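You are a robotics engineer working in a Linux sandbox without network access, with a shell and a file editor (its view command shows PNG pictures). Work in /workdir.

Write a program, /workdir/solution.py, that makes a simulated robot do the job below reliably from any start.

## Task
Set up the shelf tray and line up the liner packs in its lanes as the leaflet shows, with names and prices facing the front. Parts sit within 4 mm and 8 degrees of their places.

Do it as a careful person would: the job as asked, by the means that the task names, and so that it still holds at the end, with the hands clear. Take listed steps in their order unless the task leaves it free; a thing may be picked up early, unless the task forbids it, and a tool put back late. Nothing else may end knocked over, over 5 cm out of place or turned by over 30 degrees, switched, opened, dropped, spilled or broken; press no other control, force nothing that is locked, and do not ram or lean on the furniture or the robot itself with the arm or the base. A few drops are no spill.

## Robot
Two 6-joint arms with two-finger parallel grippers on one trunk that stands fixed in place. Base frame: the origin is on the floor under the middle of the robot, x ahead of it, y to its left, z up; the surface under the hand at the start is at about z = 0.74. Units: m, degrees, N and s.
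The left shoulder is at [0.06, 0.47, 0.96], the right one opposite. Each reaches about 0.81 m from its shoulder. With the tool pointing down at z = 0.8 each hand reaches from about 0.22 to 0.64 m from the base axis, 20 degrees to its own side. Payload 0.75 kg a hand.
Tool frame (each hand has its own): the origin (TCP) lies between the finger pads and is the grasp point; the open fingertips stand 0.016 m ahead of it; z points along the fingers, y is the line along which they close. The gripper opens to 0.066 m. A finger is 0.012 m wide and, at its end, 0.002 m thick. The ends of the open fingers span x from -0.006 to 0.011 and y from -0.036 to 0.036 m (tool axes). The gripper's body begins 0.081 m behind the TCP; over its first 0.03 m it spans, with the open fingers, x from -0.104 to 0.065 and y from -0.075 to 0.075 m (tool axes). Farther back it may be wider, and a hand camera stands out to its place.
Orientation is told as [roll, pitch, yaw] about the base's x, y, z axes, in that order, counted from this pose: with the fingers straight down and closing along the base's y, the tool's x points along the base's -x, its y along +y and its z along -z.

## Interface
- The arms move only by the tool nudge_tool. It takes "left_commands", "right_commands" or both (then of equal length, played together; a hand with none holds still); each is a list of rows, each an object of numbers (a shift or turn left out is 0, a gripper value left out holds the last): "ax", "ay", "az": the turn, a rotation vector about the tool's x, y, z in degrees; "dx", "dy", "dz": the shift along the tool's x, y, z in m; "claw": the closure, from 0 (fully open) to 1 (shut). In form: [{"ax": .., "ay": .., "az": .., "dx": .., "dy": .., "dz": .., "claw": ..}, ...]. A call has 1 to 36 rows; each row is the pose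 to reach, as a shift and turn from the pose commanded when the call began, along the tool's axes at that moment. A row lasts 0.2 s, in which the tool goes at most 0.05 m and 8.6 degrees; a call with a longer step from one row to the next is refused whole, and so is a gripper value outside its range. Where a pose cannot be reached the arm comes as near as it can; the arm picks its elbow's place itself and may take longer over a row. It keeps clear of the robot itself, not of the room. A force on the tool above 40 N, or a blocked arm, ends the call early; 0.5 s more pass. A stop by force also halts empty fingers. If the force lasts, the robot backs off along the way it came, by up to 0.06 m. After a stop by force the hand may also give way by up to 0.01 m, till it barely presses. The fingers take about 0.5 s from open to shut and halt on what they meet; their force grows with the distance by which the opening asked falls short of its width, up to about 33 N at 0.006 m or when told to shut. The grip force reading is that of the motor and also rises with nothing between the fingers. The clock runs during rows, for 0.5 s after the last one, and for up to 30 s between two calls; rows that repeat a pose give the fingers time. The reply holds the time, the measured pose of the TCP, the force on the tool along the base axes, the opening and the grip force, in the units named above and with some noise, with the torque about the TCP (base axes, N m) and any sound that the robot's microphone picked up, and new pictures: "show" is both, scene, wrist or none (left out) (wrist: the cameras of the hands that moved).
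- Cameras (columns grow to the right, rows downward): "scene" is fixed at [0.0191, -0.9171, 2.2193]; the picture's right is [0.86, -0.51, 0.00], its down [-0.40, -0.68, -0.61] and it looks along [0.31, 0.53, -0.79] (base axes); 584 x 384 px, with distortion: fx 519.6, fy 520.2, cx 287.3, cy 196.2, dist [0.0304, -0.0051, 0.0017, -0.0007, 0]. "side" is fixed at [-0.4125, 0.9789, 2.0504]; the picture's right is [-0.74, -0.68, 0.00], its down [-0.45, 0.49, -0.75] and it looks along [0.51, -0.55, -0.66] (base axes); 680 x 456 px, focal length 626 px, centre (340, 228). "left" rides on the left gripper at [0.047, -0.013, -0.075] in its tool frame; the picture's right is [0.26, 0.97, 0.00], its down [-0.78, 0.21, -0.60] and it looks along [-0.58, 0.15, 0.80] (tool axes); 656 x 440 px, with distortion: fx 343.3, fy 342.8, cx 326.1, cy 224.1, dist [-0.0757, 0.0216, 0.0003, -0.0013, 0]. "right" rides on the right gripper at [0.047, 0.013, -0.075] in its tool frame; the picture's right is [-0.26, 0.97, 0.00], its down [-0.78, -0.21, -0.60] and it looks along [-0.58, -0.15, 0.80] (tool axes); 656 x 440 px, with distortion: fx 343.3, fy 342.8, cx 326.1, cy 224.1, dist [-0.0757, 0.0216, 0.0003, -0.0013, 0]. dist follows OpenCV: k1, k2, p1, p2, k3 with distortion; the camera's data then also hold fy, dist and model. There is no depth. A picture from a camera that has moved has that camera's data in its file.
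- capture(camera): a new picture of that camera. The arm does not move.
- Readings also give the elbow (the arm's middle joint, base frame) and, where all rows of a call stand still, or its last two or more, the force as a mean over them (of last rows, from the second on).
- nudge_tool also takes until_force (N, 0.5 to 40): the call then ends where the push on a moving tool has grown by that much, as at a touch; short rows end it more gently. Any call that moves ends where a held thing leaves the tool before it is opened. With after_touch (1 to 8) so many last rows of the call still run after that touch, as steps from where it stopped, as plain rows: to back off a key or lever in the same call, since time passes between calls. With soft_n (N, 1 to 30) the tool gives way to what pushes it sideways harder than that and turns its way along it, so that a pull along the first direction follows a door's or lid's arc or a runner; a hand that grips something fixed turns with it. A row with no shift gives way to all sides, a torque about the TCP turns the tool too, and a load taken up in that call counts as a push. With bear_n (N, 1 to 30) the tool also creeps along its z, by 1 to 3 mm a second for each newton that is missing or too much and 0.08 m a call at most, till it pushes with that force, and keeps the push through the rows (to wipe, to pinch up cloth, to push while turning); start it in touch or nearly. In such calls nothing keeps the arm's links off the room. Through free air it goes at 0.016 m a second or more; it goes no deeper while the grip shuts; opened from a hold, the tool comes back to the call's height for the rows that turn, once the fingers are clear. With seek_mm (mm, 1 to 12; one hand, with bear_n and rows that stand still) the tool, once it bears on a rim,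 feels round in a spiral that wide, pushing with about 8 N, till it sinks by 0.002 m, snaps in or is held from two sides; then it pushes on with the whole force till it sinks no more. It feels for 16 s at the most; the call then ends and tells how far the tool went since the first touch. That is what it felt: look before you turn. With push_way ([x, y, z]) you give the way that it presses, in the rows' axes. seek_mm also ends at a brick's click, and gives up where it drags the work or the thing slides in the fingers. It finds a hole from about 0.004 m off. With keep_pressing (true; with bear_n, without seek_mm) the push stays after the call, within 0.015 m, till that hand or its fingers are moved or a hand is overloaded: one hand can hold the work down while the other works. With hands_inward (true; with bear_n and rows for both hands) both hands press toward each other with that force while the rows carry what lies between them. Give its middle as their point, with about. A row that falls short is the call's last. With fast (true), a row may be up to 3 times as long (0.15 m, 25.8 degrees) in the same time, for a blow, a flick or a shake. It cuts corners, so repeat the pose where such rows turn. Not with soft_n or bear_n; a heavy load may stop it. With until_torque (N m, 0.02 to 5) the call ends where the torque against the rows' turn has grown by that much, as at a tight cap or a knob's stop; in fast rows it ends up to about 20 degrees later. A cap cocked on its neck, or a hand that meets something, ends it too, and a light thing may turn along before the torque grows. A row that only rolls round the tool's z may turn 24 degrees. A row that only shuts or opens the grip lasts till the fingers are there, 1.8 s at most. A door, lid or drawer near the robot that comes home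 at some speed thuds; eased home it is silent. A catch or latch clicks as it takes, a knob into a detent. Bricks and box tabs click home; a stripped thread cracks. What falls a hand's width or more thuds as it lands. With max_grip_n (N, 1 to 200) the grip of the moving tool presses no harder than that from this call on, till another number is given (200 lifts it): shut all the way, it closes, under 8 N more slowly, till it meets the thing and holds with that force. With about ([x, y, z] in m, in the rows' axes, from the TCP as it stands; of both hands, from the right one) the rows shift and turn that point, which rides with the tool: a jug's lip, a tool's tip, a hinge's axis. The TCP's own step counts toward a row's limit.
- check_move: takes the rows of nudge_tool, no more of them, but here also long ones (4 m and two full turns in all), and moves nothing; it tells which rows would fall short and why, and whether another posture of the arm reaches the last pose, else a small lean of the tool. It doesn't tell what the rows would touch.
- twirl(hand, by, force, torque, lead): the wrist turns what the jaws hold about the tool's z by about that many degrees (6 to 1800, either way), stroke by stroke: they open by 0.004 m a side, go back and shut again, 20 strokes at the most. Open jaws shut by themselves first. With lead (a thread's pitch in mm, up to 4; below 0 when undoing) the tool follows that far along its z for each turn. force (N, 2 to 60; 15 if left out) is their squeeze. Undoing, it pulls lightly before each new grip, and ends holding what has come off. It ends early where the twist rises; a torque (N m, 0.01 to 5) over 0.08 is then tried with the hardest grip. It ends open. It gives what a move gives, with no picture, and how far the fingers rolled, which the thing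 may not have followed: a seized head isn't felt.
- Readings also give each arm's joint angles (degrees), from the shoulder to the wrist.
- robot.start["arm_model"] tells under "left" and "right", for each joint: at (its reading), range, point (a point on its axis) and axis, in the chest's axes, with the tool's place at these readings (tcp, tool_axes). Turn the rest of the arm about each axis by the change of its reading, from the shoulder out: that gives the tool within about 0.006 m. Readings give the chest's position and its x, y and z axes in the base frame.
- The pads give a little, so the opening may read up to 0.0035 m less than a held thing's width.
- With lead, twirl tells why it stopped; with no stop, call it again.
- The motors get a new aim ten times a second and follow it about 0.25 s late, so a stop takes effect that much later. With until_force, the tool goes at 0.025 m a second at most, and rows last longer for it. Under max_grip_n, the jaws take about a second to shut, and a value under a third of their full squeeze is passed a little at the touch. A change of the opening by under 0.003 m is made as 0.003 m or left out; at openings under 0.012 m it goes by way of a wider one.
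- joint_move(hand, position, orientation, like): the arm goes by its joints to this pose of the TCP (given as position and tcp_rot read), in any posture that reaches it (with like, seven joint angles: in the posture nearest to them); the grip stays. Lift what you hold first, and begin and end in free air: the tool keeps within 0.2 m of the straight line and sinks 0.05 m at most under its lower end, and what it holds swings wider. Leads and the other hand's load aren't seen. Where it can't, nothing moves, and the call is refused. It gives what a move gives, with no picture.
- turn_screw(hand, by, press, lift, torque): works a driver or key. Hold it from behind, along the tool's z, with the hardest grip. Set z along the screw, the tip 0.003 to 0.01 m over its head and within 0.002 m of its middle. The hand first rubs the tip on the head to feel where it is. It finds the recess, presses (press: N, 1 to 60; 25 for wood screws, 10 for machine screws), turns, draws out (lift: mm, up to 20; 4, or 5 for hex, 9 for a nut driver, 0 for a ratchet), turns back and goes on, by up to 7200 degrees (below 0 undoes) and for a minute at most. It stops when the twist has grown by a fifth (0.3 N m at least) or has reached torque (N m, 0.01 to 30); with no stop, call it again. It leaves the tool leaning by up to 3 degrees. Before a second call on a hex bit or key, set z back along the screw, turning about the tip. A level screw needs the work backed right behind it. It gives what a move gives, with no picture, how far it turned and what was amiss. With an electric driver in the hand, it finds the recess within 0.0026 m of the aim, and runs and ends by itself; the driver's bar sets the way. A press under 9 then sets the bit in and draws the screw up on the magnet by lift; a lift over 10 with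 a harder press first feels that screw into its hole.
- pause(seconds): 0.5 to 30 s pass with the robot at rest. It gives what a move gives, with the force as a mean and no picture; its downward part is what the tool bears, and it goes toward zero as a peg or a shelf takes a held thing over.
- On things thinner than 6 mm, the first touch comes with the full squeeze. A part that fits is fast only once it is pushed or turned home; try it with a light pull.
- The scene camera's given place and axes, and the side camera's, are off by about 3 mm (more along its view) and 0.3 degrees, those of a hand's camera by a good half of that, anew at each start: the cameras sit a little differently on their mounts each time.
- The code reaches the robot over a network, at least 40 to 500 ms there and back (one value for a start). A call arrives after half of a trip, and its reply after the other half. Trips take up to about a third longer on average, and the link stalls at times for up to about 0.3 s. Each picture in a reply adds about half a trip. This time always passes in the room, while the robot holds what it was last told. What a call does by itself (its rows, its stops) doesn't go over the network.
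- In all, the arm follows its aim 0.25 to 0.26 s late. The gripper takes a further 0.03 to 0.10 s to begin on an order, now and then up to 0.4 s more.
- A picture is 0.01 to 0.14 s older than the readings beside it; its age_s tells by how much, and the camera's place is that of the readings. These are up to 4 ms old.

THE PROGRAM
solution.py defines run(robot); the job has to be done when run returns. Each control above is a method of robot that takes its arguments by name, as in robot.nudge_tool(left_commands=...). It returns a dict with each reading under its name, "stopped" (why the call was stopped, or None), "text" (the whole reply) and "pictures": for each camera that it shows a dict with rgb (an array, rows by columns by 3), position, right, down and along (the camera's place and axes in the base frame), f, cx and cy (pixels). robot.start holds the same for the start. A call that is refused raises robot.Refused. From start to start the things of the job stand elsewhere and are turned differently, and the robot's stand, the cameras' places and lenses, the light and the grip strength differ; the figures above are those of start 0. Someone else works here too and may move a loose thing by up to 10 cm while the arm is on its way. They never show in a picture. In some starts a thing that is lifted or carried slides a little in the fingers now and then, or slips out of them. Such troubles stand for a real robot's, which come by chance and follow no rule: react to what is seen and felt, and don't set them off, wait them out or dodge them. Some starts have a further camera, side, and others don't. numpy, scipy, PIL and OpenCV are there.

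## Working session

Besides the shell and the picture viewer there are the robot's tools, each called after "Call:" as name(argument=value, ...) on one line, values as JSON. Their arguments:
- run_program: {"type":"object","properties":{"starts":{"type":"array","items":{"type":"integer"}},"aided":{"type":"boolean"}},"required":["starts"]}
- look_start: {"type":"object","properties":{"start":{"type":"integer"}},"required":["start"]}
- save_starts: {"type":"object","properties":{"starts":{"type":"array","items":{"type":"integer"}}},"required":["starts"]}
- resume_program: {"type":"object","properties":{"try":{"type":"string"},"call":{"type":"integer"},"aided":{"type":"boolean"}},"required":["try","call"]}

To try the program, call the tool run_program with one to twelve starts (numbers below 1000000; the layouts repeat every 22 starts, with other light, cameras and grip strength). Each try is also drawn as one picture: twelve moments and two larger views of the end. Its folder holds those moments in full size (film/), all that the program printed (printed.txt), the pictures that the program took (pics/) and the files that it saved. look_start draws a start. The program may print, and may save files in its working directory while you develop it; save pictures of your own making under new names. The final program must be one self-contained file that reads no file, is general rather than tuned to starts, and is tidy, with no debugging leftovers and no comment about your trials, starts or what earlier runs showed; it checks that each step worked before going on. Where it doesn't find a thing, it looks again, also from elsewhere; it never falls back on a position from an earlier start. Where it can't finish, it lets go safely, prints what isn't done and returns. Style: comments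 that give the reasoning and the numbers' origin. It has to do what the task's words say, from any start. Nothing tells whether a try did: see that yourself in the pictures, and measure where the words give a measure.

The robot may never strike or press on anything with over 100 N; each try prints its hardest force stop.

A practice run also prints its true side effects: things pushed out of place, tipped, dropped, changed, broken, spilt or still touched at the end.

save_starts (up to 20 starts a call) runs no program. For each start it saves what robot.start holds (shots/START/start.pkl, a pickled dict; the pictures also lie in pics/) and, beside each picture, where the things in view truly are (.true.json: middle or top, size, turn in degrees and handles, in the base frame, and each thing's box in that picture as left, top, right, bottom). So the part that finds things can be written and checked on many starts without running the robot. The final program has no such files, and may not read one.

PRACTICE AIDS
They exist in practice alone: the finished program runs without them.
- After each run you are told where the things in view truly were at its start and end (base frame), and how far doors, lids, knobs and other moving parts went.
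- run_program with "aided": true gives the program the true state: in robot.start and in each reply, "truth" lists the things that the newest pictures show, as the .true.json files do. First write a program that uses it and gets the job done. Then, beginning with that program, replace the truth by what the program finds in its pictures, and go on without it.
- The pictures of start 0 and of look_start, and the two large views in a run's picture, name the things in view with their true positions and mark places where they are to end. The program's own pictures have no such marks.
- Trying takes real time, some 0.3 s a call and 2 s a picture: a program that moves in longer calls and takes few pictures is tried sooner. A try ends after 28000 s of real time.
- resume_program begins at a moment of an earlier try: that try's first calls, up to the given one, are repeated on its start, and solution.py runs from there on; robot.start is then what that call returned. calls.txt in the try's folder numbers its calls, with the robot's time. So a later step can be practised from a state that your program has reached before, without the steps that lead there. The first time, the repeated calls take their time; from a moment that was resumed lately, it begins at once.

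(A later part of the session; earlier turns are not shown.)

```bash
cd /workdir && sed -n 420,872p src/g_job.py
```

```text
        return np.where(tilt < 66, cost, np.inf)

    def easiest(self, G, start, goal):
        """The arms and grips that reach a thing at both poses, the easiest first."""
        cost = np.array([self.effort(arm, start @ G) + self.effort(arm, goal @ G) for arm in self.arms])
        return [(self.arms[i], G[k]) for i, k in zip(*np.unravel_index(np.argsort(cost, None), cost.shape)) if cost[i, k] < np.inf]

    def free(self, part, poses, room, keep_off=()):
        """Those of the poses in which a pack would have that much room to other packs, or a plate to plates."""
        others = [p for p in self.parts if p is not part and p.is_pack == part.is_pack] + list(keep_off)
        return [T for T in poses if clearance([Frame(T, None, part.shape)], others) > room]

    def spots(self, pack, rests=(0,), keep_off=()):
        """Free places for a pack on the left of the mat, where no stands are."""
        grid = itertools.product(range(-120, 61, 45), range(165, 391, 45), range(0, 360, 90), rests)
        poses = [pack.resting(self.mat.world() @ flat(x * MM, y * MM, 0, yaw), rest) for x, y, yaw, rest in grid]
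        return self.free(pack, poses, 14 * MM, keep_off)

    def route(self, part, place, movable):
        """Plans a part's way to its place, with the stops where it may be set down to be taken anew."""
        if part.rest():     # a fallen pack is first stood up on the mat, if need be by way of an end
            return self.plan(part, self.spots(part), self.spots(part, {4, 5, part.rest()}), movable)
        if part.is_pack:
            lanes = [self.tray.T @ flat(-70 * MM, y * MM, FLOOR * MM, -90) for y in (LANE / 2, -LANE / 2)]
            stops = self.free(part, lanes, 5 * MM) + self.spots(part)
        else:
            slots = [T for p in self.places if p is not place and KINDS[p.kind][0] == KINDS[part.kind][0] for T in p.poses()]
            stops = self.free(part, slots, 1 * MM)
        return self.plan(part, place.poses(place.entry), stops, movable)

    def plan(self, part, goals, stops, movable):
        """The first leg of the cheapest way to a goal, over at most two stops: (cost, arm, grip, destination).

        Movable packs may be in the hand's way at the start, at the cost of setting them aside.
        """
        G, cost = grips(part)
        poses = [part.world()] + goals + stops
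        effort = np.array([[self.effort(arm, T @ G) + cost / 2 for arm in self.arms] for T in poses])
        checked = set()
        while True:
            # The cost of going on from each pose with no further leg, with one and with two.
            onward = [np.r_[np.inf, np.zeros(len(goals)), np.full(len(stops), np.inf)]]
            for _ in range(2):
                by_grip = (effort + onward[-1][:, None, None]).min(0)
                onward.append(np.minimum(onward[-1], np.r_[np.inf, (effort[1:] + by_grip).min((1, 2)) + STOP]))
            legs, a = [], 0
            while not 0 < a <= len(goals):
                total = effort[a] + effort + onward.pop()[:, None, None]
                b, i, k = np.unravel_index(total.argmin(), total.shape)
                if total[b, i, k] == np.inf:
                    return np.inf, None, None, None
                legs.append((total[b, i, k], a, b, i, k))
                a = b
            # Room for the hand takes long to check, so that is only done along the best way, till one holds.
            new = {(p, k) for _, a, b, _, k in legs for p in (a, b)} - checked
            if not new:
                total, _, b, i, k = legs[0]
                return total, self.arms[i], G[k], poses[b]
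            checked |= new
            for p, k in new:
                hand = self.hand_at(self.arms[0], part, poses[p], G[k])
                found = self.blockers(hand, part, poses[p])
                effort[p, :, k] += sum(ASIDE if p == 0 and thing in movable else np.inf for thing in found)
                packs = [thing for thing in self.parts if thing.is_pack and thing is not part and thing not in found]
                effort[p, :, k] += 0.5 * (2.5 - clearance(hand[:2], packs, 2.5 * MM) / MM)      # a brush shifts a pack

    def next_leg(self, place):
        """The next move toward filling a place: (part, arm, grip, destination). A pack in the way goes first."""
        loose = [p for p in self.parts if p not in [other.part for other in self.places]]
        choice = [place.part] if place.part else [p for p in loose if p.kind == place.kind]
        if not choice:
            self.searched = False
            raise Stuck(f"no {place.kind} is to be seen")
        movable = [p for p in loose if p.is_pack]
        while True:
            part, (cost, arm, G, goal) = min(((p, self.route(p, place, movable)) for p in choice), key=lambda o: o[1][0])
            if cost == np.inf:
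                for doubted in loose:       # it, or a pack that seems in the way, may have been seen wrongly
                    if doubted.is_pack or doubted in choice:
                        self.forget(doubted)
                raise Stuck(f"the {place.kind} is out of reach")
            hand = self.hand_at(arm, part, part.world(), G)
            found = self.blockers(hand, part, part.world())
            if not found:
                place.part = part
                return part, arm, G, goal
            for pack in found:
                cost, arm, G, goal = self.plan(pack, self.spots(pack, {pack.rest()}, hand), [], [])
                if cost < np.inf:
                    return pack, arm, G, goal
            movable = [p for p in movable if p not in found]

    # ------------------------------------------------------------ moving the tray

    def drag_tray(self, goal, handles, squeeze):
        """Slides the tray to a pose with the hand at one of these tool poses (tray frame), watched by the other."""
        start = self.tray.T
        arm, handle = next(((arm, G) for arm, G in self.easiest(handles, start, goal)
                            if clearance(arm.hand(start @ G, 0.03)[2:], self.things(), 4 * MM) >= 4 * MM), (None, None))
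        if arm is None:
            raise Stuck("the tray is out of reach")
        G = handle
        self.park(arm.other)
        arm.open(24 * MM if squeeze else OPEN)
        self.travel(arm, arm.joints(shift(z=LIFT) @ start @ G))
        swept = arm.limbs(arm.joints(start @ G)) + arm.limbs(arm.joints(goal @ G))
        self.check_tray(arm.other, swept)
        beside = self.tray.T @ shift(0 if squeeze else -8 * MM) @ G
        arm.settle(shift(z=0.02) @ beside, TIP[None], 1 * MM)
        if arm.settle(beside, TIP[None], 1.5 * MM, pace=8 * MM):
            if squeeze:
                arm.shut(FIRM)
            # The pushing hand can't take back an overshoot, so it covers ever less of what is left, with a look between.
            for short in (0, 0) if squeeze else (0.06, 0.025, 0.01, 0.004, 0.0015) + (0.0005,) * 8:
                if np.linalg.norm(difference(self.tray.T, goal)[:2]) > short + (4 * MM if squeeze else 0.5 * MM):
                    if not self.drag(arm, goal @ shift(-short), G):
                        break
                    self.check_tray(arm.other, swept, again=True)
                    G = inv(self.tray.T) @ arm.tool.T
                    G[2, 3] = handle[2, 3]
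            # Take the strain out of the arm before letting go.
            arm.drag = np.zeros(6)
            arm.send([arm.q - play(arm.side, arm.q)[0]] * 2)
        if squeeze:
            arm.open(24 * MM)
        else:
            arm.line(shift(-5 * MM) @ arm.tool.T)
        arm.line(shift(z=LIFT) @ arm.tool.T)
        self.check_tray(arm.other, swept, again=True)

    def drag(self, arm, goal, G):
        """Leads the tray with the tool at G in it. Its friction holds the soft joints back, which is made up for."""
        start, way = self.tray.T, difference(self.tray.T, goal)
        legs = int(np.linalg.norm(way[:3]) / 0.025) + 1
        for share in np.arange(1, legs + 1) / legs:
            aim = start @ step(way * share) @ G
            if not arm.line(aim, pace=8 * MM, learn=False):
                break
            aim[2, 3] += np.clip(arm.tool.T[2, 3] - aim[2, 3], -3 * MM, 3 * MM)      # else the fingers bear on the mat
            arm.drag += np.clip(0.7 * (arm.q - arm.joints(aim)), -1.5, 1.5)
        T = arm.tool.T @ inv(G)
        self.tray.T = flat(*T[:2, 3], MAT_TOP, yaw_of(T))
        return not arm.stop

    def check_tray(self, arm, keep_off=(), again=False):
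        """Measures the tray from up to three viewpoints; again, first from where the camera is."""
        eyes = []
        for k in range(-again, 3):
            view = arm.view() if k < 0 else self.look(arm, self.tray_points(), 0.27, lambda s: 3 * (1 + s[:, 2]),
                                                      avoid=eyes, keep_off=keep_off)
            if self.see_tray(view, arm):
                return
            eyes.append(view.eye())
        raise Stuck("the tray isn't to be seen")

    def pull_tray(self):
        """No hand reaches the back slot where the tray stands, so it is drawn nearer by the middle divider's rails."""
        goal = self.home @ shift(-PULL)
        handles = np.array([grip((-0.1, 0, 9 * MM), tilt, 0, flip) for tilt in (-16, -22, -28) for flip in (0, 180)])
        for _ in range(3):
            if np.abs(difference(goal, self.tray.T) / (0.008, 0.012, 1, 1, 1, 5 * DEG)).max() < 1:
                return
            self.drag_tray(goal, handles, squeeze=True)
        raise Stuck("the tray doesn't come nearer")

    def push_tray(self):
        """Both open fingertips against the front rails push the tray back to where it stood, without turning it."""
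        handles = np.array([grip((-0.149, 0, 8 * MM), tilt, 0, flip) for tilt in (-4, -8, -12, -16) for flip in (0, 180)])
        for near in (4, 4, 4, 10, 25):      # mm; the parts' places go with the tray, so near is good enough
            if difference(self.home, self.tray.T)[0] > -near * MM:
                return
            self.drag_tray(self.home, handles, squeeze=False)
        raise Stuck("the tray doesn't go back")

    # ------------------------------------------------------------ moving a part

    def grasp(self, arm, part, G):
        """Closes the fingers on a part. Returns whether it is between them; if not, the hand is up again."""
        self.park(arm.other)
        if arm.claw:
            arm.open(OPEN)
        # Someone may have moved it meanwhile. From over the grip, the camera sees a pack well but a plate edge on.
        upright_pack = part.is_pack and not part.rest()
        if upright_pack:
            self.travel(arm, arm.joints(shift(z=LIFT) @ part.world() @ G))
        if not (upright_pack and self.measure(arm.view(), arm, part) or self.check(arm, part)):
            return False
        T, span = part.world() @ G, part.span(G)
        self.travel(arm, arm.joints(shift(z=LIFT) @ T))
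        gaps = np.linspace(OPEN, span + 3 * MM, 4) if part.is_pack else (24 * MM, 14 * MM, 8 * MM)
        gap = next((gap for gap in gaps if not self.blockers(arm.hand(T, gap), part, part.world(), 1.5 * MM)), gaps[-1])
        arm.open(gap)
        top = apply(part.world(), part.shape.corners)[:, 2].max()
        there = arm.settle(shift(z=top + 10 * MM - apply(T, TIP)[2]) @ T, TIP[None], np.clip((gap - span) / 4, 1 * MM, 2 * MM))
        if there and upright_pack and T[2, 0] > -0.35:       # unless the camera's view is grazing
            there = self.measure(arm.view(), arm, part) and np.linalg.norm(difference(T, part.world() @ G)[:3]) < 5 * MM
        there = there and arm.settle(T, TIP[None], 1.5 * MM, pace=8 * MM)
        held = inv(arm.tool.T) @ part.world()
        if there:
            arm.shut(GENTLE if part.is_pack else FIRM)
        if not (there and arm.grips(span)):
            arm.open(gap)
            arm.rise()
            if part.rest() or there and part.is_pack:       # it is gone, or lies otherwise than it seemed
                self.forget(part)
            return False
        # The fingers turn the part's faces square to them and centre it, but tip a pack by only a fifth of their lean.
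        face = np.abs(G[:3, 1]).argmax()
        normal = unit(G[face, :3] * (0.8, 1, 0.8))
        held = shift(*TIP) @ pose(turn(np.cross(held[:3, face], normal), 1 / DEG)) @ shift(*-TIP) @ held
        held[1, 3] += (TIP - apply(held, part.height / 2 * Z)) @ normal / normal[1]
        arm.origin = part.world()
        part.T, part.parent, part.shape, arm.held = held, arm.tool, SHAPES[part.kind, False], part
        return True

    def put(self, arm, part, goal):
        """Sets the held part down at a pose in the tray or on the mat, and lets go."""
        base, watcher = self.base_under(goal), arm.other
        goal = Frame(inv(base.world()) @ goal, base)

        def tool(height, aside=(0, 0)):
            return shift(z=height) @ goal.world() @ shift(*aside) @ inv(part.T)

        def watched(views):
            """The other hand's camera measures the tray, and a held plate against it."""
            return any(self.see_tray(view, watcher) and self.measure(view, watcher, part) for view in views)

        # Pressing carries the soft arm outward. That helps a plate over its slot's near edge but jams it on the far one.
        inward = 1.2 * MM * unit(apply(inv(goal.world()), arm.shoulder)[:2]) * (not part.is_pack)
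        low, aside = arm.limbs(arm.joints(tool(0)))[:7], inward
        for attempt in range(6):
            if not (attempt and arm.command_known):     # after a stop by force, the approach begins anew
                self.travel(arm, arm.joints(tool(LIFT)))
            if arm.held is None or self.dropped(arm):
                return
            if part.is_pack:
                view = arm.view()
                if base is self.tray and not self.see_tray(view, arm) and attempt:
                    self.check_tray(watcher, low)
                self.measure(view, arm, part)
                arm.settle(tool(0.07), part.ends(), 1.5 * MM)
            elif attempt % 3 == 0:
                arm.line(tool(0.035))
                watched(self.views_of(watcher, part, low))
            if arm.command_known:
                arm.settle(tool(0.017, aside), part.ends(), 0.7 * MM, pace=8 * MM)
            if arm.command_known:
                arm.line(tool(-PRESS.get(part.kind, 4 * MM), aside), pace=4 * MM, learn=False)
            if self.dropped(arm):
                return
            if not part.is_pack:
                watched([watcher.view()])
            # On a rail a plate would stand 12 mm high, and beside one 6 mm to the side.
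            miss = arm.miss(tool(0), part.ends())
            across = miss @ goal.world()[:3, 1] * (not part.is_pack)
            # A pack that stops a little high time and again has slid down in the fingers.
            high = 16 * MM if part.is_pack and attempt > 1 else 7 * MM
            if np.abs(miss[:, 2]).max() < high and np.abs(across).max() < 3 * MM:
                return self.release(arm, part, goal.world())
            if not part.is_pack:        # the next aim is away from the end that stayed high and from the side it slid to
                away = np.clip([(miss[1, 2] - miss[0, 2]) / 12, across.mean() / 3], -0.7 * MM, 0.7 * MM)
                aside = np.clip(aside - away, -2 * MM, 2 * MM)
            arm.line(tool(LIFT if part.is_pack else 0.022))
        raise Stuck(f"the {part.kind} doesn't go down")

    def release(self, arm, part, T):
        """Lets go of a part that should now stand at T, and looks where it does."""
        arm.open(arm.gap + RELEASE.get(part.kind, 4 * MM))
        arm.held = None
        part.put(T, self.tray if self.base_under(T) is self.tray else None)
        arm.line(shift(z=0.024) @ arm.tool.T, pace=5 * MM, learn=False)
        arm.line(shift(z=LIFT - 0.024) @ arm.tool.T)
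        arm.rise()
        if part.is_pack:
            self.check(arm, part)
        else:
            self.check(arm.other, part, [arm.other.view()], next((p for p in self.places if p.part is part), None))

    def push(self, place, arm, G):
        """Pushes a pack back into its place with both fingertips, which also square it."""
        part, back = place.part, shift(*-7 * MM * place.world()[:3, 1])
        touch = part.world() @ G
        self.park(arm.other)
        # A push can't be taken back. The first one stops well short and tells exactly where the fingers meet the pack.
        for short in (3 * MM, 0, 0):
            if place.offset(part)[1] > -short - SNUG:
                continue
            aim = place.world() @ shift(place.offset(part)[0], CREEP - short)
            arm.open(SPREAD)
            self.travel(arm, arm.joints(shift(z=LIFT) @ back @ touch))
            arm.line(shift(z=0.04) @ back @ touch)
            if arm.settle(back @ touch, TIP[None], 1.5 * MM, pace=8 * MM):
                arm.line(touch, pace=4 * MM)
                arm.line(aim @ inv(part.world()) @ touch, pace=3 * MM)
                touch = arm.tool.T
                part.put(aim, self.tray)
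                arm.line(back @ touch)
            arm.line(shift(z=LIFT) @ arm.tool.T)
            if not self.check(arm, part):
                return

    def slide(self, part, goal, arm, G):
        """Shifts a pack in the tray by some millimetres, held by its top only: a deeper finger has no room."""
        way, goal = inv(part.world()) @ goal, Frame(inv(self.tray.T) @ goal, self.tray)
        if self.grasp(arm, part, G):
            # The way to go was measured against the tray; where it starts, the hand's own camera tells best.
            aim = goal.world().copy()
            if np.linalg.norm(difference(aim, arm.origin @ way)[:2]) < 5 * MM:
                aim[:2, 3] = (arm.origin @ way)[:2, 3]
            arm.settle(shift(z=1 * MM) @ aim @ inv(part.T), part.ends(), 0.7 * MM, pace=4 * MM)
            self.release(arm, part, part.world())

    def coax(self, part, goal, arm, G):
        """Drags a hemmed-in pack by pressing on its top with about 8 N. It follows the fingers only roughly."""
        self.park(arm.other)
        arm.open(SPREAD)
        self.travel(arm, arm.joints(shift(z=0.03) @ part.world() @ G))
        if arm.settle(shift(z=8 * MM) @ part.world() @ G, TIP[None], 1.5 * MM, pace=8 * MM):
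            over = arm.tool.T
            # Pressing carries the soft arm outward, and the pack with it, by 2.5 mm.
            way = difference(over, goal @ shift(y=-2.5 * MM) @ inv(part.world()) @ over)
            # One path down, across and up, since a new one would start from the reading and so ease the pressure.
            moves = [(0, 5), (0, 12), (0, 16), (0, 16), (0.25, 16), (0.5, 16), (0.75, 16), (1, 16), (1, 16), (1, 13), (1, 10), (1, 0)]
            arm.follow(np.array([arm.joints(shift(z=-down * MM) @ over @ step(way * share)) for share, down in moves]), learn=False)
            part.put(part.world() @ step(difference(part.world(), goal) / 2), self.tray)
        arm.rise()
        self.check(arm, part)

    def line_up(self, place):
        """Brings a pack the last millimetres: sideways in the fingers where they have room, then back by pushing."""
        def way_to(goal, tools, gap, room, approach=np.eye(4)):
            T = part.world()
            return next(((arm, G) for arm, G in self.easiest(tools, T, goal)
                         if not self.blockers(arm.hand(T @ approach @ G, gap), part, T, room)), None)

        for enough in (1.8, 2.2, 2.6, 3):       # mm aside; less is asked each time, as every touch is also a risk
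            if place.filled(enough + 0.4) or not place.nearly_filled():
                return
            part = place.part
            aside, behind = place.offset(part)[:2]
            pusher = way_to(place.world(), pushers(part), SPREAD, 1.5 * MM, shift(y=-7 * MM))
            goal = place.world() @ place.entry if pusher else place.world()
            if pusher and abs(aside) < enough * MM and behind < -SNUG:
                self.push(place, *pusher)
            elif holder := way_to(goal, grips(part, shallow=True)[0], part.thickness + 3 * MM, -1.5 * MM):
                self.slide(part, goal, *holder)
            elif dragger := way_to(goal, draggers(part), SPREAD, 0, shift(z=-3 * MM)):
                self.coax(part, goal, *dragger)
            for arm in self.arms:       # another try had better be in another pose
                arm.whim += 0.2

    def carry(self, part, arm, G, goal):
        """Picks a part up and sets it down at a pose."""
        goal = inv(self.tray.T) @ goal
        if self.grasp(arm, part, G):
            arm.line(shift(z=0.02) @ arm.tool.T, pace=6 * MM, learn=False)      # slowly out of the stand
            if not self.dropped(arm):
                arm.line(shift(z=LIFT - 0.02) @ arm.tool.T)
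            if not self.dropped(arm):
                self.put(arm, part, self.tray.T @ goal)
        else:
            for arm in self.arms:       # the next grip had better be another one
                arm.whim += 0.7

    def free_hands(self):
        """After a step that failed: sets down what is held, if need be right below, and lifts the hands."""
        for arm in self.arms:
            if arm.held and not self.dropped(arm):
                try:
                    self.put(arm, arm.held, arm.origin)
                except (Stuck, self.robot.Refused):
                    if arm.held:
                        arm.line(shift(z=MAT_TOP - arm.held.world()[2, 3]) @ arm.tool.T, pace=5 * MM, learn=False)
                        arm.open(min(arm.gap + 10 * MM, OPEN))
                        self.forget(arm.held)
            arm.rise()

    def insist(self, action, *arguments):
        """Does a step; if it gets stuck, frees the hands and tries it twice more, in other poses."""
        for whim in (0, 1.5, 4):
            for arm in self.arms:
                arm.whim = whim
            try:
                return action(*arguments)
            except (Stuck, self.robot.Refused) as error:
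                trouble = error
                self.free_hands()
        raise trouble

    def fill(self, place):
        """Brings a part to its place and sees that it sits there."""
        for _ in range(10):
            if place.filled():
                return
            if not self.searched:
                self.survey()
            if not place.nearly_filled():
                self.carry(*self.next_leg(place))
            if place.nearly_filled():
                self.line_up(place)
                if place.filled(6):     # a near miss doesn't hold up the rest; the next look over comes back to it
                    return
        if not place.filled():
            raise Stuck(f"the {place.kind} doesn't come to sit in its place")

    def complete(self, places):
        """Fills places in their order, then looks them over, since a hand may have brushed what was in before."""
        for _ in range(4):
            for place in places:
                self.insist(self.fill, place)
            self.insist(self.inspect, places)
            if all(place.filled() for place in places):
                return

    def inspect(self, places):
        """Measures the parts anew, but for the back plate and the dividers, which the packs hide and hem in."""
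        arm = self.arms[bool(self.tray.T[1, 3] < 0)]
        self.park(arm.other)
        self.check_tray(arm)
        for place in places:
            if place.part and place.kind not in ("back plate", "divider"):
                self.check(arm, place.part, place=place)

    def prepare(self):
        self.locate_tray()
        self.home = self.tray.T
        self.mat.put(self.tray.T @ shift(2 * MM))
        for arm in self.arms:
            self.insist(self.calibrate, arm)
        self.insist(self.survey)

    def assemble(self):
        self.prepare()
        self.insist(self.pull_tray)
        self.complete(self.places[:-3])
        self.insist(self.push_tray)     # by its front rails, while these are still empty
        self.complete(self.places)


def run(robot):
    job = Job(robot)
    try:
        job.assemble()
    except (Stuck, robot.Refused) as trouble:
        print(f"Not finished: {trouble}.")
    try:
        job.free_hands()
        for arm in job.arms:
            job.park(arm)
    except (Stuck, robot.Refused) as trouble:
        print(f"The hands aren't back at rest: {trouble}.")
    open_places = [place.kind for place in job.places if not place.filled()]
    print(f"Not in place: {', '.join(open_places)}." if open_places else "All parts are in their places.")
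```

```bash
cd /workdir && cat src/f_arm.py
```

```text
# ---------------------------------------------------------------- the arms

# The arms' build, as in robot.start["arm_model"]. Joint angles (degrees) are counted alike for both arms.
SHOULDER = np.array([0.06, 0.47, 0.96])
UPPER, FORE, HAND, BEND = 0.30594, 0.3, 0.1997, 11.31
FLANGE = np.array([[0.0, 0, 1], [0, 1, 0], [-1, 0, 0]])
# Inside the joints' ranges. An elbow straighter than 39 degrees turns the joints' friction into a force reading
# near the 40 N stop, and a wrist straighter than 18 is close to its singular pose.
LOW = np.array([-120, -70, 39, -110, 18, -165])
HIGH = np.array([120, 66, 140, 110, 118, 165])
SLACK = np.array([8, 4, 8, 8, 7, 8])    # how far a move that was planned inside these limits may still pass them
LIFT = 85 * MM          # carries a part's underside over the tallest one, the 70 mm back plate
# Spread of what the readings don't know: joint zeros (degrees), the shoulder's place (m) and lean (degrees),
# sag of joints 2 to 5 (degrees per N m), lengths of upper arm and forearm, and the fingers' place (m).
UNKNOWN = np.r_[[2.5] * 6, [7 * MM] * 3, [0.3] * 2, [0.3] * 4, [1.5 * MM] * 5]
RANDOM = np.random.default_rng(0)


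class Stuck(Exception):
    """A step that can't be done."""


def chain(side, q, stretch=(0, 0)):
    """The poses of upper arm, forearm and tool; the links run along their x."""
    upper = pose(turn(Z, q[0]) @ turn(Y, q[1] + BEND - 90), SHOULDER * (1, side, 1))
    fore = upper @ pose(turn(Y, q[2] - BEND), (UPPER + stretch[0]) * X)
    wrist = pose(turn(X, q[3]) @ turn(Y, q[4]) @ turn(X, q[5]) @ FLANGE, (FORE + stretch[1]) * X)
    return upper, fore, fore @ wrist @ shift(z=HAND)


def solve(side, T):
    """Joint angles for one tool pose or an array of them; out of reach, the elbow comes out straight."""
    x, y, z = (T[..., :3, k] for k in range(3))
    w = T[..., :3, 3] - HAND * z - SHOULDER * (1, side, 1)
    swing, d = np.arctan2(w[..., 1], w[..., 0]), np.linalg.norm(w, axis=-1)
    bend = np.arccos(np.clip((d * d - UPPER ** 2 - FORE ** 2) / (2 * UPPER * FORE), -1, 1))
    lean = np.arccos(w[..., 2] / d) - np.arctan2(FORE * np.sin(bend), UPPER + FORE * np.cos(bend))
    ahead = np.stack([np.sin(lean + bend) * np.cos(swing), np.sin(lean + bend) * np.sin(swing), np.cos(lean + bend)], -1)
    across = np.stack([-np.sin(swing), np.cos(swing), 0 * swing], -1)
    q = [swing, lean - BEND * DEG, bend + BEND * DEG,
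         np.arctan2((across * z).sum(-1), (np.cross(across, ahead) * z).sum(-1)),
         np.arccos(np.clip((ahead * z).sum(-1), -1, 1)), np.arctan2((ahead * y).sum(-1), -(ahead * x).sum(-1))]
    return np.stack(q, -1) / DEG


def levers(side, q):
    """How far out the elbow, the wrist and the tool's direction bear on joints 2 to 5 under gravity."""
    upper, fore, tool = chain(side, q)
    axes = np.array([upper[:3, 1], upper[:3, 1], fore[:3, 0], fore[:3, :3] @ turn(X, q[3])[:, 1]])
    return axes @ np.cross(Z, [UPPER * upper[:3, 0], FORE * fore[:3, 0], tool[:3, 2]]).T


def true_pose(side, q, errors):
    zero, place, lean, sag, stretch, tip = np.split(errors, [6, 9, 11, 15, 17])
    # Torque (N m) from about 1 kg each of upper arm, forearm and hand.
    torque = (levers(side, q) * [(24, 14, 0.8), (0, 14, 0.8), (0, 0, 0.8), (0, 0, 0.8)]).sum(1)
    shoulder = shift(*SHOULDER * (1, side, 1))
    stand = shoulder @ pose(turn(np.r_[lean, 0], 1), place) @ inv(shoulder)
    return stand @ chain(side, q + zero + np.r_[0, sag * torque, 0], stretch)[2] @ shift(*tip)


def play(side, q):
    """Where each joint comes to rest from its command: the middle, and how far it trails that either way.

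    Gravity sets the middle and friction the trail, which grows with the shoulder's load (fitted to slow sweeps).
    """
    arms = levers(side, q)
    load = arms[0] @ (1, 0.75, 0.07) - 0.4
    return (np.array([0, 1.33 + 3.2 * load, 0.45, 0.5 * arms[2, 2], -0.08 + 0.6 * arms[3, 2], 0]),
            np.array([0.16, 1.15 + 1.9 * load, 0.43, 0.17, 0.28, 0.18]))


class Arm:
    """An arm that is steered by where its tool truly is."""

    def __init__(self, robot, name):
        self.robot, self.name, self.side = robot, name, 1 if name == "left" else -1
        self.shoulder = SHOULDER * (1, self.side, 1)
        self.errors, self.doubt = np.zeros(len(UNKNOWN)), np.diag(UNKNOWN ** 2)
        self.tool, self.mount = Frame(np.eye(4)), camera_mount(self.side)
        self.bias = np.zeros((2, 6))        # what play() misses of the middle and of the trail
        self.drag = np.zeros(6)             # how far a load holds the joints back
        self.other, self.claw, self.stop = None, 0.0, None
        self.whim = 0       # chance in the choice of poses, so that a step that failed is tried another way
        self.held, self.origin = None, None     # the part in the fingers, and where it stood
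        self.read(robot.start)
        self.command, self.command_known = self.q, False
        self.lens = self.view(robot.start["pictures"][name])
        # The place given with a picture is that of the readings, but for a fixed shift in the base frame.
        self.camera_shift = camera_pose(robot.start["pictures"][name])[:3, 3] - (chain(self.side, self.q)[2] @ self.mount)[:3, 3]

    def read(self, reply):
        for arm in filter(None, (self, self.other)):
            R = Rotation.from_euler("xyz", reply[arm.name + "_tcp_rot"], degrees=True).as_matrix() @ DOWN
            arm.gap = reply[arm.name + "_finger_gap"]
            arm.read_pose(pose(R, reply[arm.name + "_position"]))

    def read_pose(self, T):
        self.q = solve(self.side, T)
        self.tool.T = self.pose_at(self.q)

    def pose_at(self, q):
        return true_pose(self.side, q, self.errors)

    def joints(self, T):
        """The joint readings at which the tool truly has this pose."""
        aim = shift(*-self.errors[6:9]) @ T
        for _ in range(4):
            q = solve(self.side, aim) - self.errors[:6]
            aim = T @ inv(self.pose_at(q)) @ aim
        return q

    def strain(self, T):
        """A cost for each of an array of tool poses: low with room to spare, infinite beyond the limits."""
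        q = solve(self.side, shift(*-self.errors[6:9]) @ T) - self.errors[:6]
        room = np.minimum(q - LOW, HIGH - q)
        cost = 2 * (np.maximum(1 - room / (10, 6, 14, 20, 15, 25), 0) ** 2).sum(-1)
        # The wrist keeps off the trunk, and the hand's body off the robot's stand (check_move: x 0.175, z 0.86).
        wrist = T[..., :3, 3] - HAND * T[..., :3, 2]
        x, _, z = np.moveaxis(T[..., :3, :3] @ box((-115, 65), (-75, 75), (-125, -81)).T + T[..., :3, 3:], -2, 0)
        clear = (np.hypot(wrist[..., 0], wrist[..., 1]) > 0.22) & ((x > 0.185) | (z > 0.885)).all(-1)
        return np.where((room.min(-1) > 0) & clear, cost + self.whim * RANDOM.random(cost.shape), np.inf)

    def hand(self, T=None, gap=None):
        """The hand as things, now or at another pose: both fingertips, both knuckles, the body."""
        tool, gap = Frame(self.tool.T if T is None else T), self.gap if gap is None else gap
        fingers = [Frame(shift(y=s * gap / 2), tool, FINGERS[s][k]) for k in (0, 1) for s in (-1, 1)]
        return fingers + [Frame(np.eye(4), tool, BODY)]

    def limbs(self, q=None):
        """The whole arm as things, with what it holds."""
        q = self.q if q is None else q
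        T = self.pose_at(q)
        things = self.hand(T) + [Frame(link, None, LINK) for link in chain(self.side, q)[:2]]
        return things + ([Frame(T @ self.held.T, None, self.held.shape)] if self.held else [])

    # ------------------------------------------------------------ seeing

    def picture(self):
        """A new picture. Its camera data update the pose, since the wrist creeps a little after a move."""
        picture = self.robot.capture(camera=self.name)["pictures"][self.name]
        self.read_pose(shift(*-self.camera_shift) @ camera_pose(picture) @ inv(camera_mount(self.side)))
        return picture

    def view(self, picture=None):
        view = View(picture or self.picture(), Frame(self.mount, Frame(self.tool.T)))
        view.hide(self.hand()[:4])
        return view

    def fit_mount(self, pictures):
        """Finds the camera's place on the hand from the open fingers, which stay sharp in the pictures' mean."""
        mean = dict(pictures[0], rgb=np.mean([p["rgb"] for p in pictures], 0))
        view, hand = View(mean, Frame(camera_mount(self.side))), self.hand(np.eye(4), OPEN)
        view.hide([Frame(finger.T, None, Shape([(finger.shape.corners[:8], "robot")])) for finger in hand[2:4]])
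        backdrop = Frame(np.eye(4), None, Shape([(box((-3e3, 3e3), (-3e3, 3e3), (500, 510)), "mat")], 9.0))
        good = Fit(view, hand[:2], hand[:2] + [backdrop], view.frame, spread(1.4, 0.12), least=0.5).good
        self.mount = view.frame.T
        return good

    def learn(self, picture, q, tray, scene):
        """Improves the estimate of the arm's errors from a picture of the tray (a Kalman filter's step)."""
        self.tool.T = T = self.pose_at(q)
        view = self.view(picture)
        G = np.array([difference(T, true_pose(self.side, q, self.errors + 1e-3 * e)) / (1e-3 * e.sum())
                      for e in np.diag(UNKNOWN)]).T
        prior = G @ self.doubt @ G.T + spread(0.2, 0.04)
        fit = Fit(view, [tray], scene, view.frame.parent, prior, least=0.7)
        good = fit.good and fit.count > 120
        if good:
            gain = self.doubt @ G.T @ np.linalg.inv(prior)
            change = gain @ fit.moved
            self.errors = self.errors + change
            # A twentieth of the change stays in doubt, as the step is only linear.
            self.doubt = self.doubt - gain @ (prior - fit.covariance) @ gain.T + np.diag((change / 20) ** 2)
        self.tool.T = self.pose_at(self.q)
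        return good

    # ------------------------------------------------------------ moving

    def jump(self, q):
        """Moves by joint_move, after which the commanded pose is known exactly. For free air only."""
        T = chain(self.side, q)[2]
        angles = Rotation.from_matrix(T[:3, :3] @ DOWN).as_euler("xyz", degrees=True)
        like = np.insert(q * (-self.side, 1, 1, -self.side, 1, -self.side), 2, 0)
        reply = self.robot.joint_move(hand=self.name, position=T[:3, 3].tolist(), orientation=angles.tolist(),
                                      like=like.tolist())
        self.read(reply)
        self.command, self.command_known = (self.q, False) if reply["stopped"] else (q, True)

    def send(self, commands, **options):
        """Plays joint commands as rows of nudge_tool. Returns whether all of them ran."""
        rows, at = [], self.command
        for command in commands:
            x = difference(chain(self.side, at)[2], chain(self.side, command)[2])
            n = int(max(np.linalg.norm(x[:3]) / 0.04, np.linalg.norm(x[3:]) / (7.5 * DEG))) + 1     # a row's limits
            rows += list(np.linspace(at, command, n + 1)[1:])
            at = command
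        for first in range(0, len(rows), 36):
            start, part = chain(self.side, self.command)[2], rows[first:first + 36]
            steps = [difference(start, chain(self.side, q)[2]) / (1, 1, 1, DEG, DEG, DEG) for q in part]
            plain = [dict(zip(("dx", "dy", "dz", "ax", "ay", "az"), x.tolist()), claw=self.claw) for x in steps]
            reply = self.robot.nudge_tool(**{self.name + "_commands": plain}, **options)
            self.read(reply)
            self.command, self.stop = part[-1], reply["stopped"]
            if self.stop:       # the next rows count from where the tool has come to rest
                self.command, self.command_known = self.q, False
                return False
            if any("out of reach" in key for key in reply):
                self.command, self.command_known = self.q - play(self.side, self.q)[0], False
                raise Stuck(f"the {self.name} arm falls short")
        return True

    def follow(self, path, learn=True):
        """Leads the joints through these readings, each commanded beyond its aim by the play of its direction."""
        moves = np.abs(path - self.q).max(0) > (0.05, 0.08, 0.1, 0.15, 0.15, 0.15)      # else not worth a move
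        q, commands = self.q, []
        for aim in np.where(moves, path, self.q):
            way = np.sign(aim - q)
            middle, trail = play(self.side, aim)
            middle = middle + self.drag + self.bias[0]
            lag = middle - way * (trail + self.bias[1])
            commands += [aim - lag] if commands else [q - lag, aim - lag]       # takes up the play before moving
            q = aim
        # The last row puts each command in the middle of its play, where the joint neither creeps nor is jogged.
        if not self.send(commands + commands[-1:] * 2 + [q - middle]):
            return False
        if learn:       # slowly, since most of a single miss is chance
            self.bias += 0.07 * np.clip(self.q - q, -0.4, 0.4) * [np.abs(way), -way]
        return True

    def line(self, T, pace=15 * MM, learn=True):
        """Moves the tool straight to a pose, by pace a row."""
        start, x = self.tool.T, difference(self.tool.T, T)
        n = int(max(np.linalg.norm(x[:3]) / pace, np.linalg.norm(x[3:]) / (5 * DEG))) + 1
        path = np.array([self.joints(start @ step(x * (k + 1) / n)) for k in range(n)])
        if (np.minimum(path - LOW, HIGH - path) < np.minimum(np.minimum(self.q - LOW, HIGH - self.q) - 1, -SLACK)).any():
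            raise Stuck(f"the {self.name} arm doesn't reach")
        return self.follow(path, learn)

    def miss(self, T, points):
        """How far points that ride with the tool (tool axes) are from where they would be with the tool at T."""
        return apply(self.tool.T, points) - apply(T, points)

    def settle(self, T, points, within, pace=15 * MM):
        """Moves to a pose in free air and corrects until the points are within that distance, seen from above."""
        for _ in range(5):
            self.line(T, pace)
            miss = self.miss(T, points)
            blocked = self.stop or miss[:, 2].max() > 9 * MM       # free moves end up to 6 mm high
            if blocked or (np.linalg.norm(miss[:, :2], axis=1).max() < within and np.abs(miss[:, 2]).max() < 2 * within):
                break
        return not self.stop and np.linalg.norm(miss, axis=1).max() < 4 * within

    def rise(self):
        """Lifts the fingertips, and what they hold, straight up until they are over all parts."""
        for _ in range(4):      # friction in the joints can stop a move
            lowest = min(apply(thing.world(), thing.shape.corners)[:, 2].min()
                         for thing in filter(None, self.hand()[:2] + [self.held]))
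            if lowest > MAT_TOP + LIFT - 10 * MM:
                return
            up = MAT_TOP + LIFT - lowest
            try:
                self.line(shift(z=up) @ self.tool.T)
            except Stuck:       # at full stretch the hand only rises if it also comes back
                self.line(shift(*up * (Z + unit(self.shoulder - self.tool.T[:3, 3]) / 4)) @ self.tool.T)
        raise Stuck(f"the {self.name} hand doesn't come up")

    def grips(self, span):
        """Whether the opening fits a part of that size: a 3 mm plate reads 1.9 mm, and empty fingers 0."""
        return max(span - 9 * MM, 0.8 * MM) < self.gap < span + 5.5 * MM

    def open(self, gap):
        self.claw = float(np.clip(1 - gap / OPEN, 0, 1))
        self.send([self.command] * 2)

    def shut(self, force):
        self.claw = 1.0
        self.send([self.command] * 4, max_grip_n=force)
```

```bash
cd /workdir && cat dev/t93.py && cat dev/off.py && cat mk.sh && ls dev | head -150
```

```text
exec(open('/workdir/dev/off.py').read())
import sys,re
for run in sys.argv[1:]:
    log=load(run); M=meas(run)
    end=[int(re.match(r'\[(\d+)',l)[1]) for l in open(f'/workdir/runs/{run}/say.txt') if 'tray off goal' in l][-1]
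    ms=[m for m in M if m['part'] is None and end-45<=m['call']<=end]
    t0=next(t for n,kw,r in log for t in r.get('truth',[]) if 'tray' in t['name'])
    print(run)
    for m in ms:
        t=next((t for t in log[m['call']][2]['truth'] if 'tray' in t['name']),None)
        H=m['before']['home']
        if t: print('  ',m['call'],m['ok'],'before',mmdeg(difference(H,m['before']['tray']))[[0,1,5]],'after',mmdeg(difference(H,m['tray']))[[0,1,5]],'true',(np.array(t['centre'])-t0['centre'])[:2]/MM,t['yaw']+90)
# offline helper: exec src + harness
exec(open('/workdir/dev/vz.py').read())
exec(open('/workdir/dev/harness.py').read())
def load(run): return pickle.load(open(f'/workdir/runs/{run}/log.pkl','rb'))
def thaw(r): return Logged.thaw(None,r)
def calibrated(run):
    """A job after locate_tray and calibration, replayed."""
    r=Logged(None,run,10**6); DEV['robot']=r; DEV['quiet']=10**6
    job=Job(r); c=pickle.load(open('/workdir/dev/cal009.pkl' if run=='009_start0' else f'/workdir/runs/{run}/cal.pkl','rb'))
    job.tray.T=job.home=c[2]; job.mat.put(job.tray.T@shift(2*MM))
    for a,x in zip(job.arms,c): a.errors,a.doubt,a.mount=x
    return job,r
def views(job,log,a,b):
    for k in range(a,min(b,len(log))):
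        n,kw,r=log[k]
        for arm in job.arms:
            if arm.name+'_position' in r: arm.read(r)
        if n=='capture' and kw['camera'] in('left','right'):
            arm=job.arms[kw['camera']=='right']; p=thaw(r)['pictures'][arm.name]
            arm.read_pose(shift(*-arm.camera_shift)@camera_pose(p)@inv(camera_mount(arm.side)))
            yield k,arm,arm.view(p)
def true_plates(job):
    T=job.home
    L=[('divider',38,-160,0),('divider',38,-210,0),('divider',38,-260,0),('back plate',38,-313.5,0),('fence',38,-370,0),('rose ticket',-132,-200,-90),('plain ticket',-132,-310,-90)]
    return [Part(k,T@flat(x*MM,y*MM,0,a)) for k,x,y,a in L]
def commands(log):
    """(k, side, command rows in joints, q before, q after, reply)"""
    at={};q={}
    def rd(r,h,s): return solve(s,pose(Rotation.from_euler("xyz", r[h + "_tcp_rot"], degrees=True).as_matrix() @ DOWN,r[h+'_position']))
    for k,(n,kw,r) in enumerate(log):
        for h,s in (('left',1),('right',-1)):
            if h+'_position' not in r: continue
            new=rd(r,h,s)
            if n=='joint_move' and kw['hand']==h:
                at[h]=pose(Rotation.from_euler("xyz", kw['orientation'], degrees=True).as_matrix() @ DOWN,kw['position'])
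            if n=='nudge_tool' and h+'_commands' in kw:
                Ts=[at[h]@step(np.array([row.get(c,0) for c in ("dx", "dy", "dz", "ax", "ay", "az")])*(1,1,1,DEG,DEG,DEG)) for row in kw[h+'_commands']]
                yield k,s,np.array([solve(s,at[h])]+[solve(s,T) for T in Ts]),q[h],new,r
                at[h]=Ts[-1] if not r['stopped'] else chain(s,new)[2]
            q[h]=new
def jac(s,q):
    T=chain(s,q)[2];J=[]
    for e in np.eye(6):
        U=chain(s,q+1e-4*e)[2];J.append(np.r_[U[:3,3]-T[:3,3],rotvec(U[:3,:3]@T[:3,:3].T)]/(1e-4*DEG))
    return np.array(J).T
def plot(x,y,c=None,title='',W=400,H=300):
    im=np.full((H,W,3),255,'uint8');x=np.asarray(x,float);y=np.asarray(y,float)
    if not len(x): return im
    lo=np.array([x.min(),y.min()]);hi=np.array([x.max(),y.max()])+1e-9
    P=lambda a,b:(int(30+(a-lo[0])/(hi[0]-lo[0])*(W-40)),int(H-20-(b-lo[1])/(hi[1]-lo[1])*(H-45)))
    cv2.line(im,P(lo[0],0),P(hi[0],0),(200,200,200));cv2.line(im,P(0,lo[1]),P(0,hi[1]),(200,200,200))
    pal=[(255,0,0),(0,0,255),(0,160,0),(0,160,255),(200,0,200),(0,0,0)]
    for i in range(len(x)): cv2.circle(im,P(x[i],y[i]),2,pal[int(c[i])%6 if c is not None else 0],-1)
    cv2.putText(im,f'x {lo[0]:.2f}..{hi[0]:.2f}  y {lo[1]:.2f}..{hi[1]:.2f}',(30,H-4),0,.45,(0,0,0));cv2.putText(im,title,(60,14),0,.5,(0,0,0))
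    return im
def torques(s,q,r):
    h='left' if s>0 else 'right'; J=jac(s,q); T=chain(s,q)[2]
    Jw=J[:3]+np.cross(J[3:].T,-HAND*T[:3,2]).T
    return np.r_[(Jw.T@r[h+'_force'])[:3],(J[3:].T@r[h+'_torque'])[3:]]
def at(run,n,state=None):
    """job restored from a checkpoint, arms at their readings of call n; returns job, log"""
    r=Logged(None,run,0); DEV['robot']=r; DEV['quiet']=10**6
    job=restore(r,run,state or n); log=load(run)
    return job,log
def view_at(job,log,n):
    k=max(k for k in range(n) if 'left_position' in log[k][2]); job.arms[0].read(log[k][2])
    return next(views(job,log,n,n+1))[1:]
def meas(run): return pickle.load(open(f'/workdir/runs/{run}/meas.pkl','rb'))
def rebuild(log,m):
    """(job, arm, view, part) just before a logged measurement"""
    r=Logged.__new__(Logged); r.robot=None; r.log=log[:m['call']+1]; r.old=[]; r.Refused=Exception; r.start=r.last=thaw(log[0][2]); DEV['robot']=r; DEV['quiet']=10**6
    job=Job(r); d=m['before']
    for a,s in zip(job.arms,d['arms']): a.__dict__.update(s); a.tool.T=a.pose_at(a.q)
    job.tray.T,job.home=d['tray'],d['home']; job.mat.put(d['mat'])
    for kind,T,tag,standing in d['parts']:
        p=Part(kind,T,standing); p.parent=job.tray if tag=='tray' else None if tag is None else job.arms[tag].tool; job.parts.append(p)
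        if tag in (0,1): job.arms[tag].held=p
    for p,k in zip(job.places,d['places']): p.part=None if k is None else job.parts[k]
    arm=job.arms[m['arm']]; k=max(k for k in range(m['call']+1) if log[k][0]=='capture' and log[k][1]['camera']==arm.name)
    job.truth=log[k][2]['truth']
    return job,arm,arm.view(thaw(log[k][2])['pictures'][arm.name]),None if m['part'] is None else job.parts[m['part']]
def true_of(job,part):
    c=apply(part.world(),part.height/2*Z); T=[t for t in job.truth if part.kind.split()[-1] in t['name']]
    return min(T,key=lambda t:np.linalg.norm(t['centre']-c)) if T else None
def true_tray(job): return next((t for t in job.truth if 'tray' in t['name']),None)
#!/bin/bash
# mk.sh 'python text defining run'
cd /workdir; cat src/[a-z]_*.py dev/harness.py > solution.py; echo "$1" >> solution.py; python3 -c "import ast;ast.parse(open('solution.py').read())"
arm0.py
ba.pkl
ba.py
base.py
cal.pkl
cal009.pkl
e1.py
e2.py
ed.py
ef.py
fake.py
geo.py
grab.py
harness.py
kin.py
mounts.pkl
moves.py
off.py
pics.py
plan1.py
plan2.py
plan3.py
t1.py
t10.py
t11.py
t12.py
t13.py
t14.py
t15.py
t16.py
t17.py
t18.pkl
t18.py
t19.py
t2.py
t20.py
t21.py
t22.py
t23.py
t24.py
t25.py
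t26.py
t27.py
t28.py
t29.py
t3.py
t30.py
t31.py
t32.py
t33.py
t34.py
t35.py
t36.py
t37.py
t38.py
t4.py
t40.py
t41.py
t42.py
t43.py
t44.py
t45.py
t46.py
t47.py
t48.py
t49.py
t5.py
t50.py
t51.py
t52.py
t53.py
t54.py
t55.py
t6.py
t60.py
t61.py
t62.py
t63.py
t64.py
t65.py
t66.py
t67.py
t68.py
t69.py
t7.py
t70.py
t71.py
t72.py
t73.py
t74.py
t75.py
t76.py
t77.py
t78.py
t79.py
t8.py
t80.py
t81.py
t82.py
t83.py
t84.py
t85.py
t86.py
t87.py
t9.py
t90.py
t91.py
t92.py
t93.py
tl.py
traym.py
vz.py
x1.py
x_body.txt
```

```bash
cd /workdir && python3 dev/t93.py 040_start48 040_start50 040_start45 2>&1 | tail -80
```

```text
040_start48
   667 True before [-122.    -1.5    0.1] after [-122.4   -1.     0.2] true [-122.   -1.] 0.0
   669 True before [-122.4   -1.     0.2] after [-122.1   -1.2    0.3] true [-122.   -1.] 0.0
   674 True before [-122.1   -1.2    0.3] after [-121.6   -1.     0.2] true [-122.   -1.] 0.0
   681 True before [-62.   -6.   -1.2] after [-62.   -6.2  -1.4] true [-62.  -6.] -1.0
   684 True before [-26.   -3.2  -1. ] after [-25.9  -3.3  -1.1] true [-26.  -3.] -1.0
   686 True before [-10.6  -2.4  -0.5] after [-10.7  -2.3  -0.5] true [-11.  -2.] 0.0
   688 True before [-3.5 -2.  -0.1] after [-3.6 -2.  -0.1] true [-4. -2.] 0.0
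   690 True before [-3.6 -2.1 -0.1] after [-3.6 -1.9 -0.1] true [-4. -2.] 0.0
   692 True before [-3.4 -1.8 -0.1] after [-3.4 -1.9 -0.1] true [-4. -2.] 0.0
   694 True before [-3.2 -1.8 -0.1] after [-3.2 -1.9 -0.1] true [-3. -2.] 0.0
   696 True before [-3.1 -1.6  0. ] after [-3.1 -1.8 -0.1] true [-3. -2.] 0.0
   698 False before [8.  8.7 0.4] after [8.  8.7 0.4] true [ 8. -1.] 0.0
   700 True before [8.  8.7 0.4] after [ 8.3 -1.4  0.5] true [ 8. -1.] 0.0
   702 True before [8.2 6.5 0.8] after [ 8.4 -1.4  0.5] true [ 8. -1.] 0.0
   704 True before [8.1 0.9 0.9] after [7.7 0.  0.9] true [ 8. -1.] 0.0
   706 True before [ 6.8 14.7  1.2] after [6.  1.3 1.7] true [ 8. -1.] 0.0
   708 True before [2.3 3.5 0.2] after [ 8.  -0.8  0.4] true [ 8. -1.] 0.0
   712 True before [ 8.  -0.8  0.4] after [ 8.1 -0.9  0.4] true [ 8. -1.] 0.0
040_start50
   686 True before [-120.9   -0.2    0.2] after [-121.2   -0.2    0.2] true [-121.    0.] 0.0
   688 True before [-121.2   -0.2    0.2] after [-120.8    0.2    0.2] true [-121.    0.] 0.0
   690 True before [-120.8    0.2    0.2] after [-121.1    0.2    0.2] true [-121.    0.] 0.0
   694 True before [-121.1    0.2    0.2] after [-121.    -0.     0.2] true [-121.    0.] 0.0
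   701 True before [-62.9  -5.   -1.2] after [-62.7  -4.1  -1.3] true [-62.  -4.] -1.0
   704 True before [-24.5  -3.   -1. ] after [-24.7  -2.5  -1. ] true [-25.  -3.] -1.0
   706 True before [-10.9  -1.9  -0.3] after [-10.8  -2.1  -0.3] true [-11.  -2.] 0.0
   708 True before [-5.  -1.7 -0.1] after [-4.6 -1.4 -0. ] true [-5. -2.] 0.0
   710 True before [-4.5 -1.4 -0. ] after [-4.3 -1.4 -0. ] true [-5. -2.] 0.0
   712 True before [-3.7 -1.1  0.1] after [-3.9 -1.3 -0. ] true [-4. -2.] 0.0
   714 True before [-2.9 -1.1 -0. ] after [-3.  -1.2 -0.1] true [-3. -1.] 0.0
   716 True before [7.3 5.3 0.2] after [ 6.8  3.2 -0.3] true [7. 2.] -1.0
   718 True before [ 6.9  3.  -0.3] after [ 7.   2.7 -0.6] true [7. 2.] -1.0
   720 True before [6.1 6.  0.9] after [ 4.6  2.6 -0.7] true [7. 2.] -1.0
   722 True before [3.7 6.1 0.8] after [ 4.6  2.8 -0.6] true [7. 2.] -1.0
   724 True before [4.2 4.9 0.4] after [ 4.3  3.2 -0.1] true [8. 2.] -1.0
   726 True before [2.7 5.4 1. ] after [ 4.6  2.8 -0.6] true [8. 2.] -1.0
   730 True before [ 4.6  2.8 -0.6] after [ 7.3  2.8 -0.6] true [8. 2.] -1.0
040_start45
   777 True before [-121.4   -1.5   -0.1] after [-121.9   -1.5    0.1] true [-121.   -1.] 0.0
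   779 True before [-121.9   -1.5    0.1] after [-122.    -1.6    0. ] true [-121.   -1.] 0.0
   781 False before [-122.    -1.6    0. ] after [-122.    -1.6    0. ] true [-121.   -1.] 0.0
   783 False before [-122.    -1.6    0. ] after [-122.    -1.6    0. ] true [-121.   -1.] 0.0
   785 True before [-122.    -1.6    0. ] after [-121.6   -0.7   -0.1] true [-121.   -1.] 0.0
   787 True before [-121.6   -0.7   -0.1] after [-121.2   -0.8   -0. ] true [-121.   -1.] 0.0
   789 True before [-121.2   -0.8   -0. ] after [-121.6   -1.2    0.1] true [-121.   -1.] 0.0
   794 True before [-121.6   -1.2    0.1] after [-121.5   -0.3    0.2] true [-121.   -1.] 0.0
   801 True before [-64.4   6.8   1.3] after [-63.7   7.3   1.4] true [-64.   7.] 1.0
   804 True before [-27.    3.8   1.1] after [-26.8   5.4   1.2] true [-27.   5.] 1.0
   806 True before [-11.8   3.1   0.7] after [-11.8   3.6   0.7] true [-12.   3.] 1.0
   808 True before [-3.   0.5 -0.1] after [-3.2  1.8  0.4] true [-3.  1.] 0.0
   810 True before [-3.   2.1  0.4] after [-2.9  1.9  0.5] true [-3.  1.] 0.0
   812 True before [-3.   0.4  0.4] after [-2.8  1.7  0.5] true [-3.  1.] 0.0
   814 True before [ 2.   1.  -0.2] after [2.4 0.8 0.1] true [2. 1.] 0.0
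   816 True before [ 2.3 -1.6 -0.4] after [2.4 0.5 0.1] true [2. 1.] 0.0
   818 True before [ 2.2 -3.3 -0.4] after [0.4 0.7 0.2] true [2. 0.] 0.0
   822 True before [0.4 0.7 0.2] after [2.  0.7 0.2] true [2. 0.] 0.0
```

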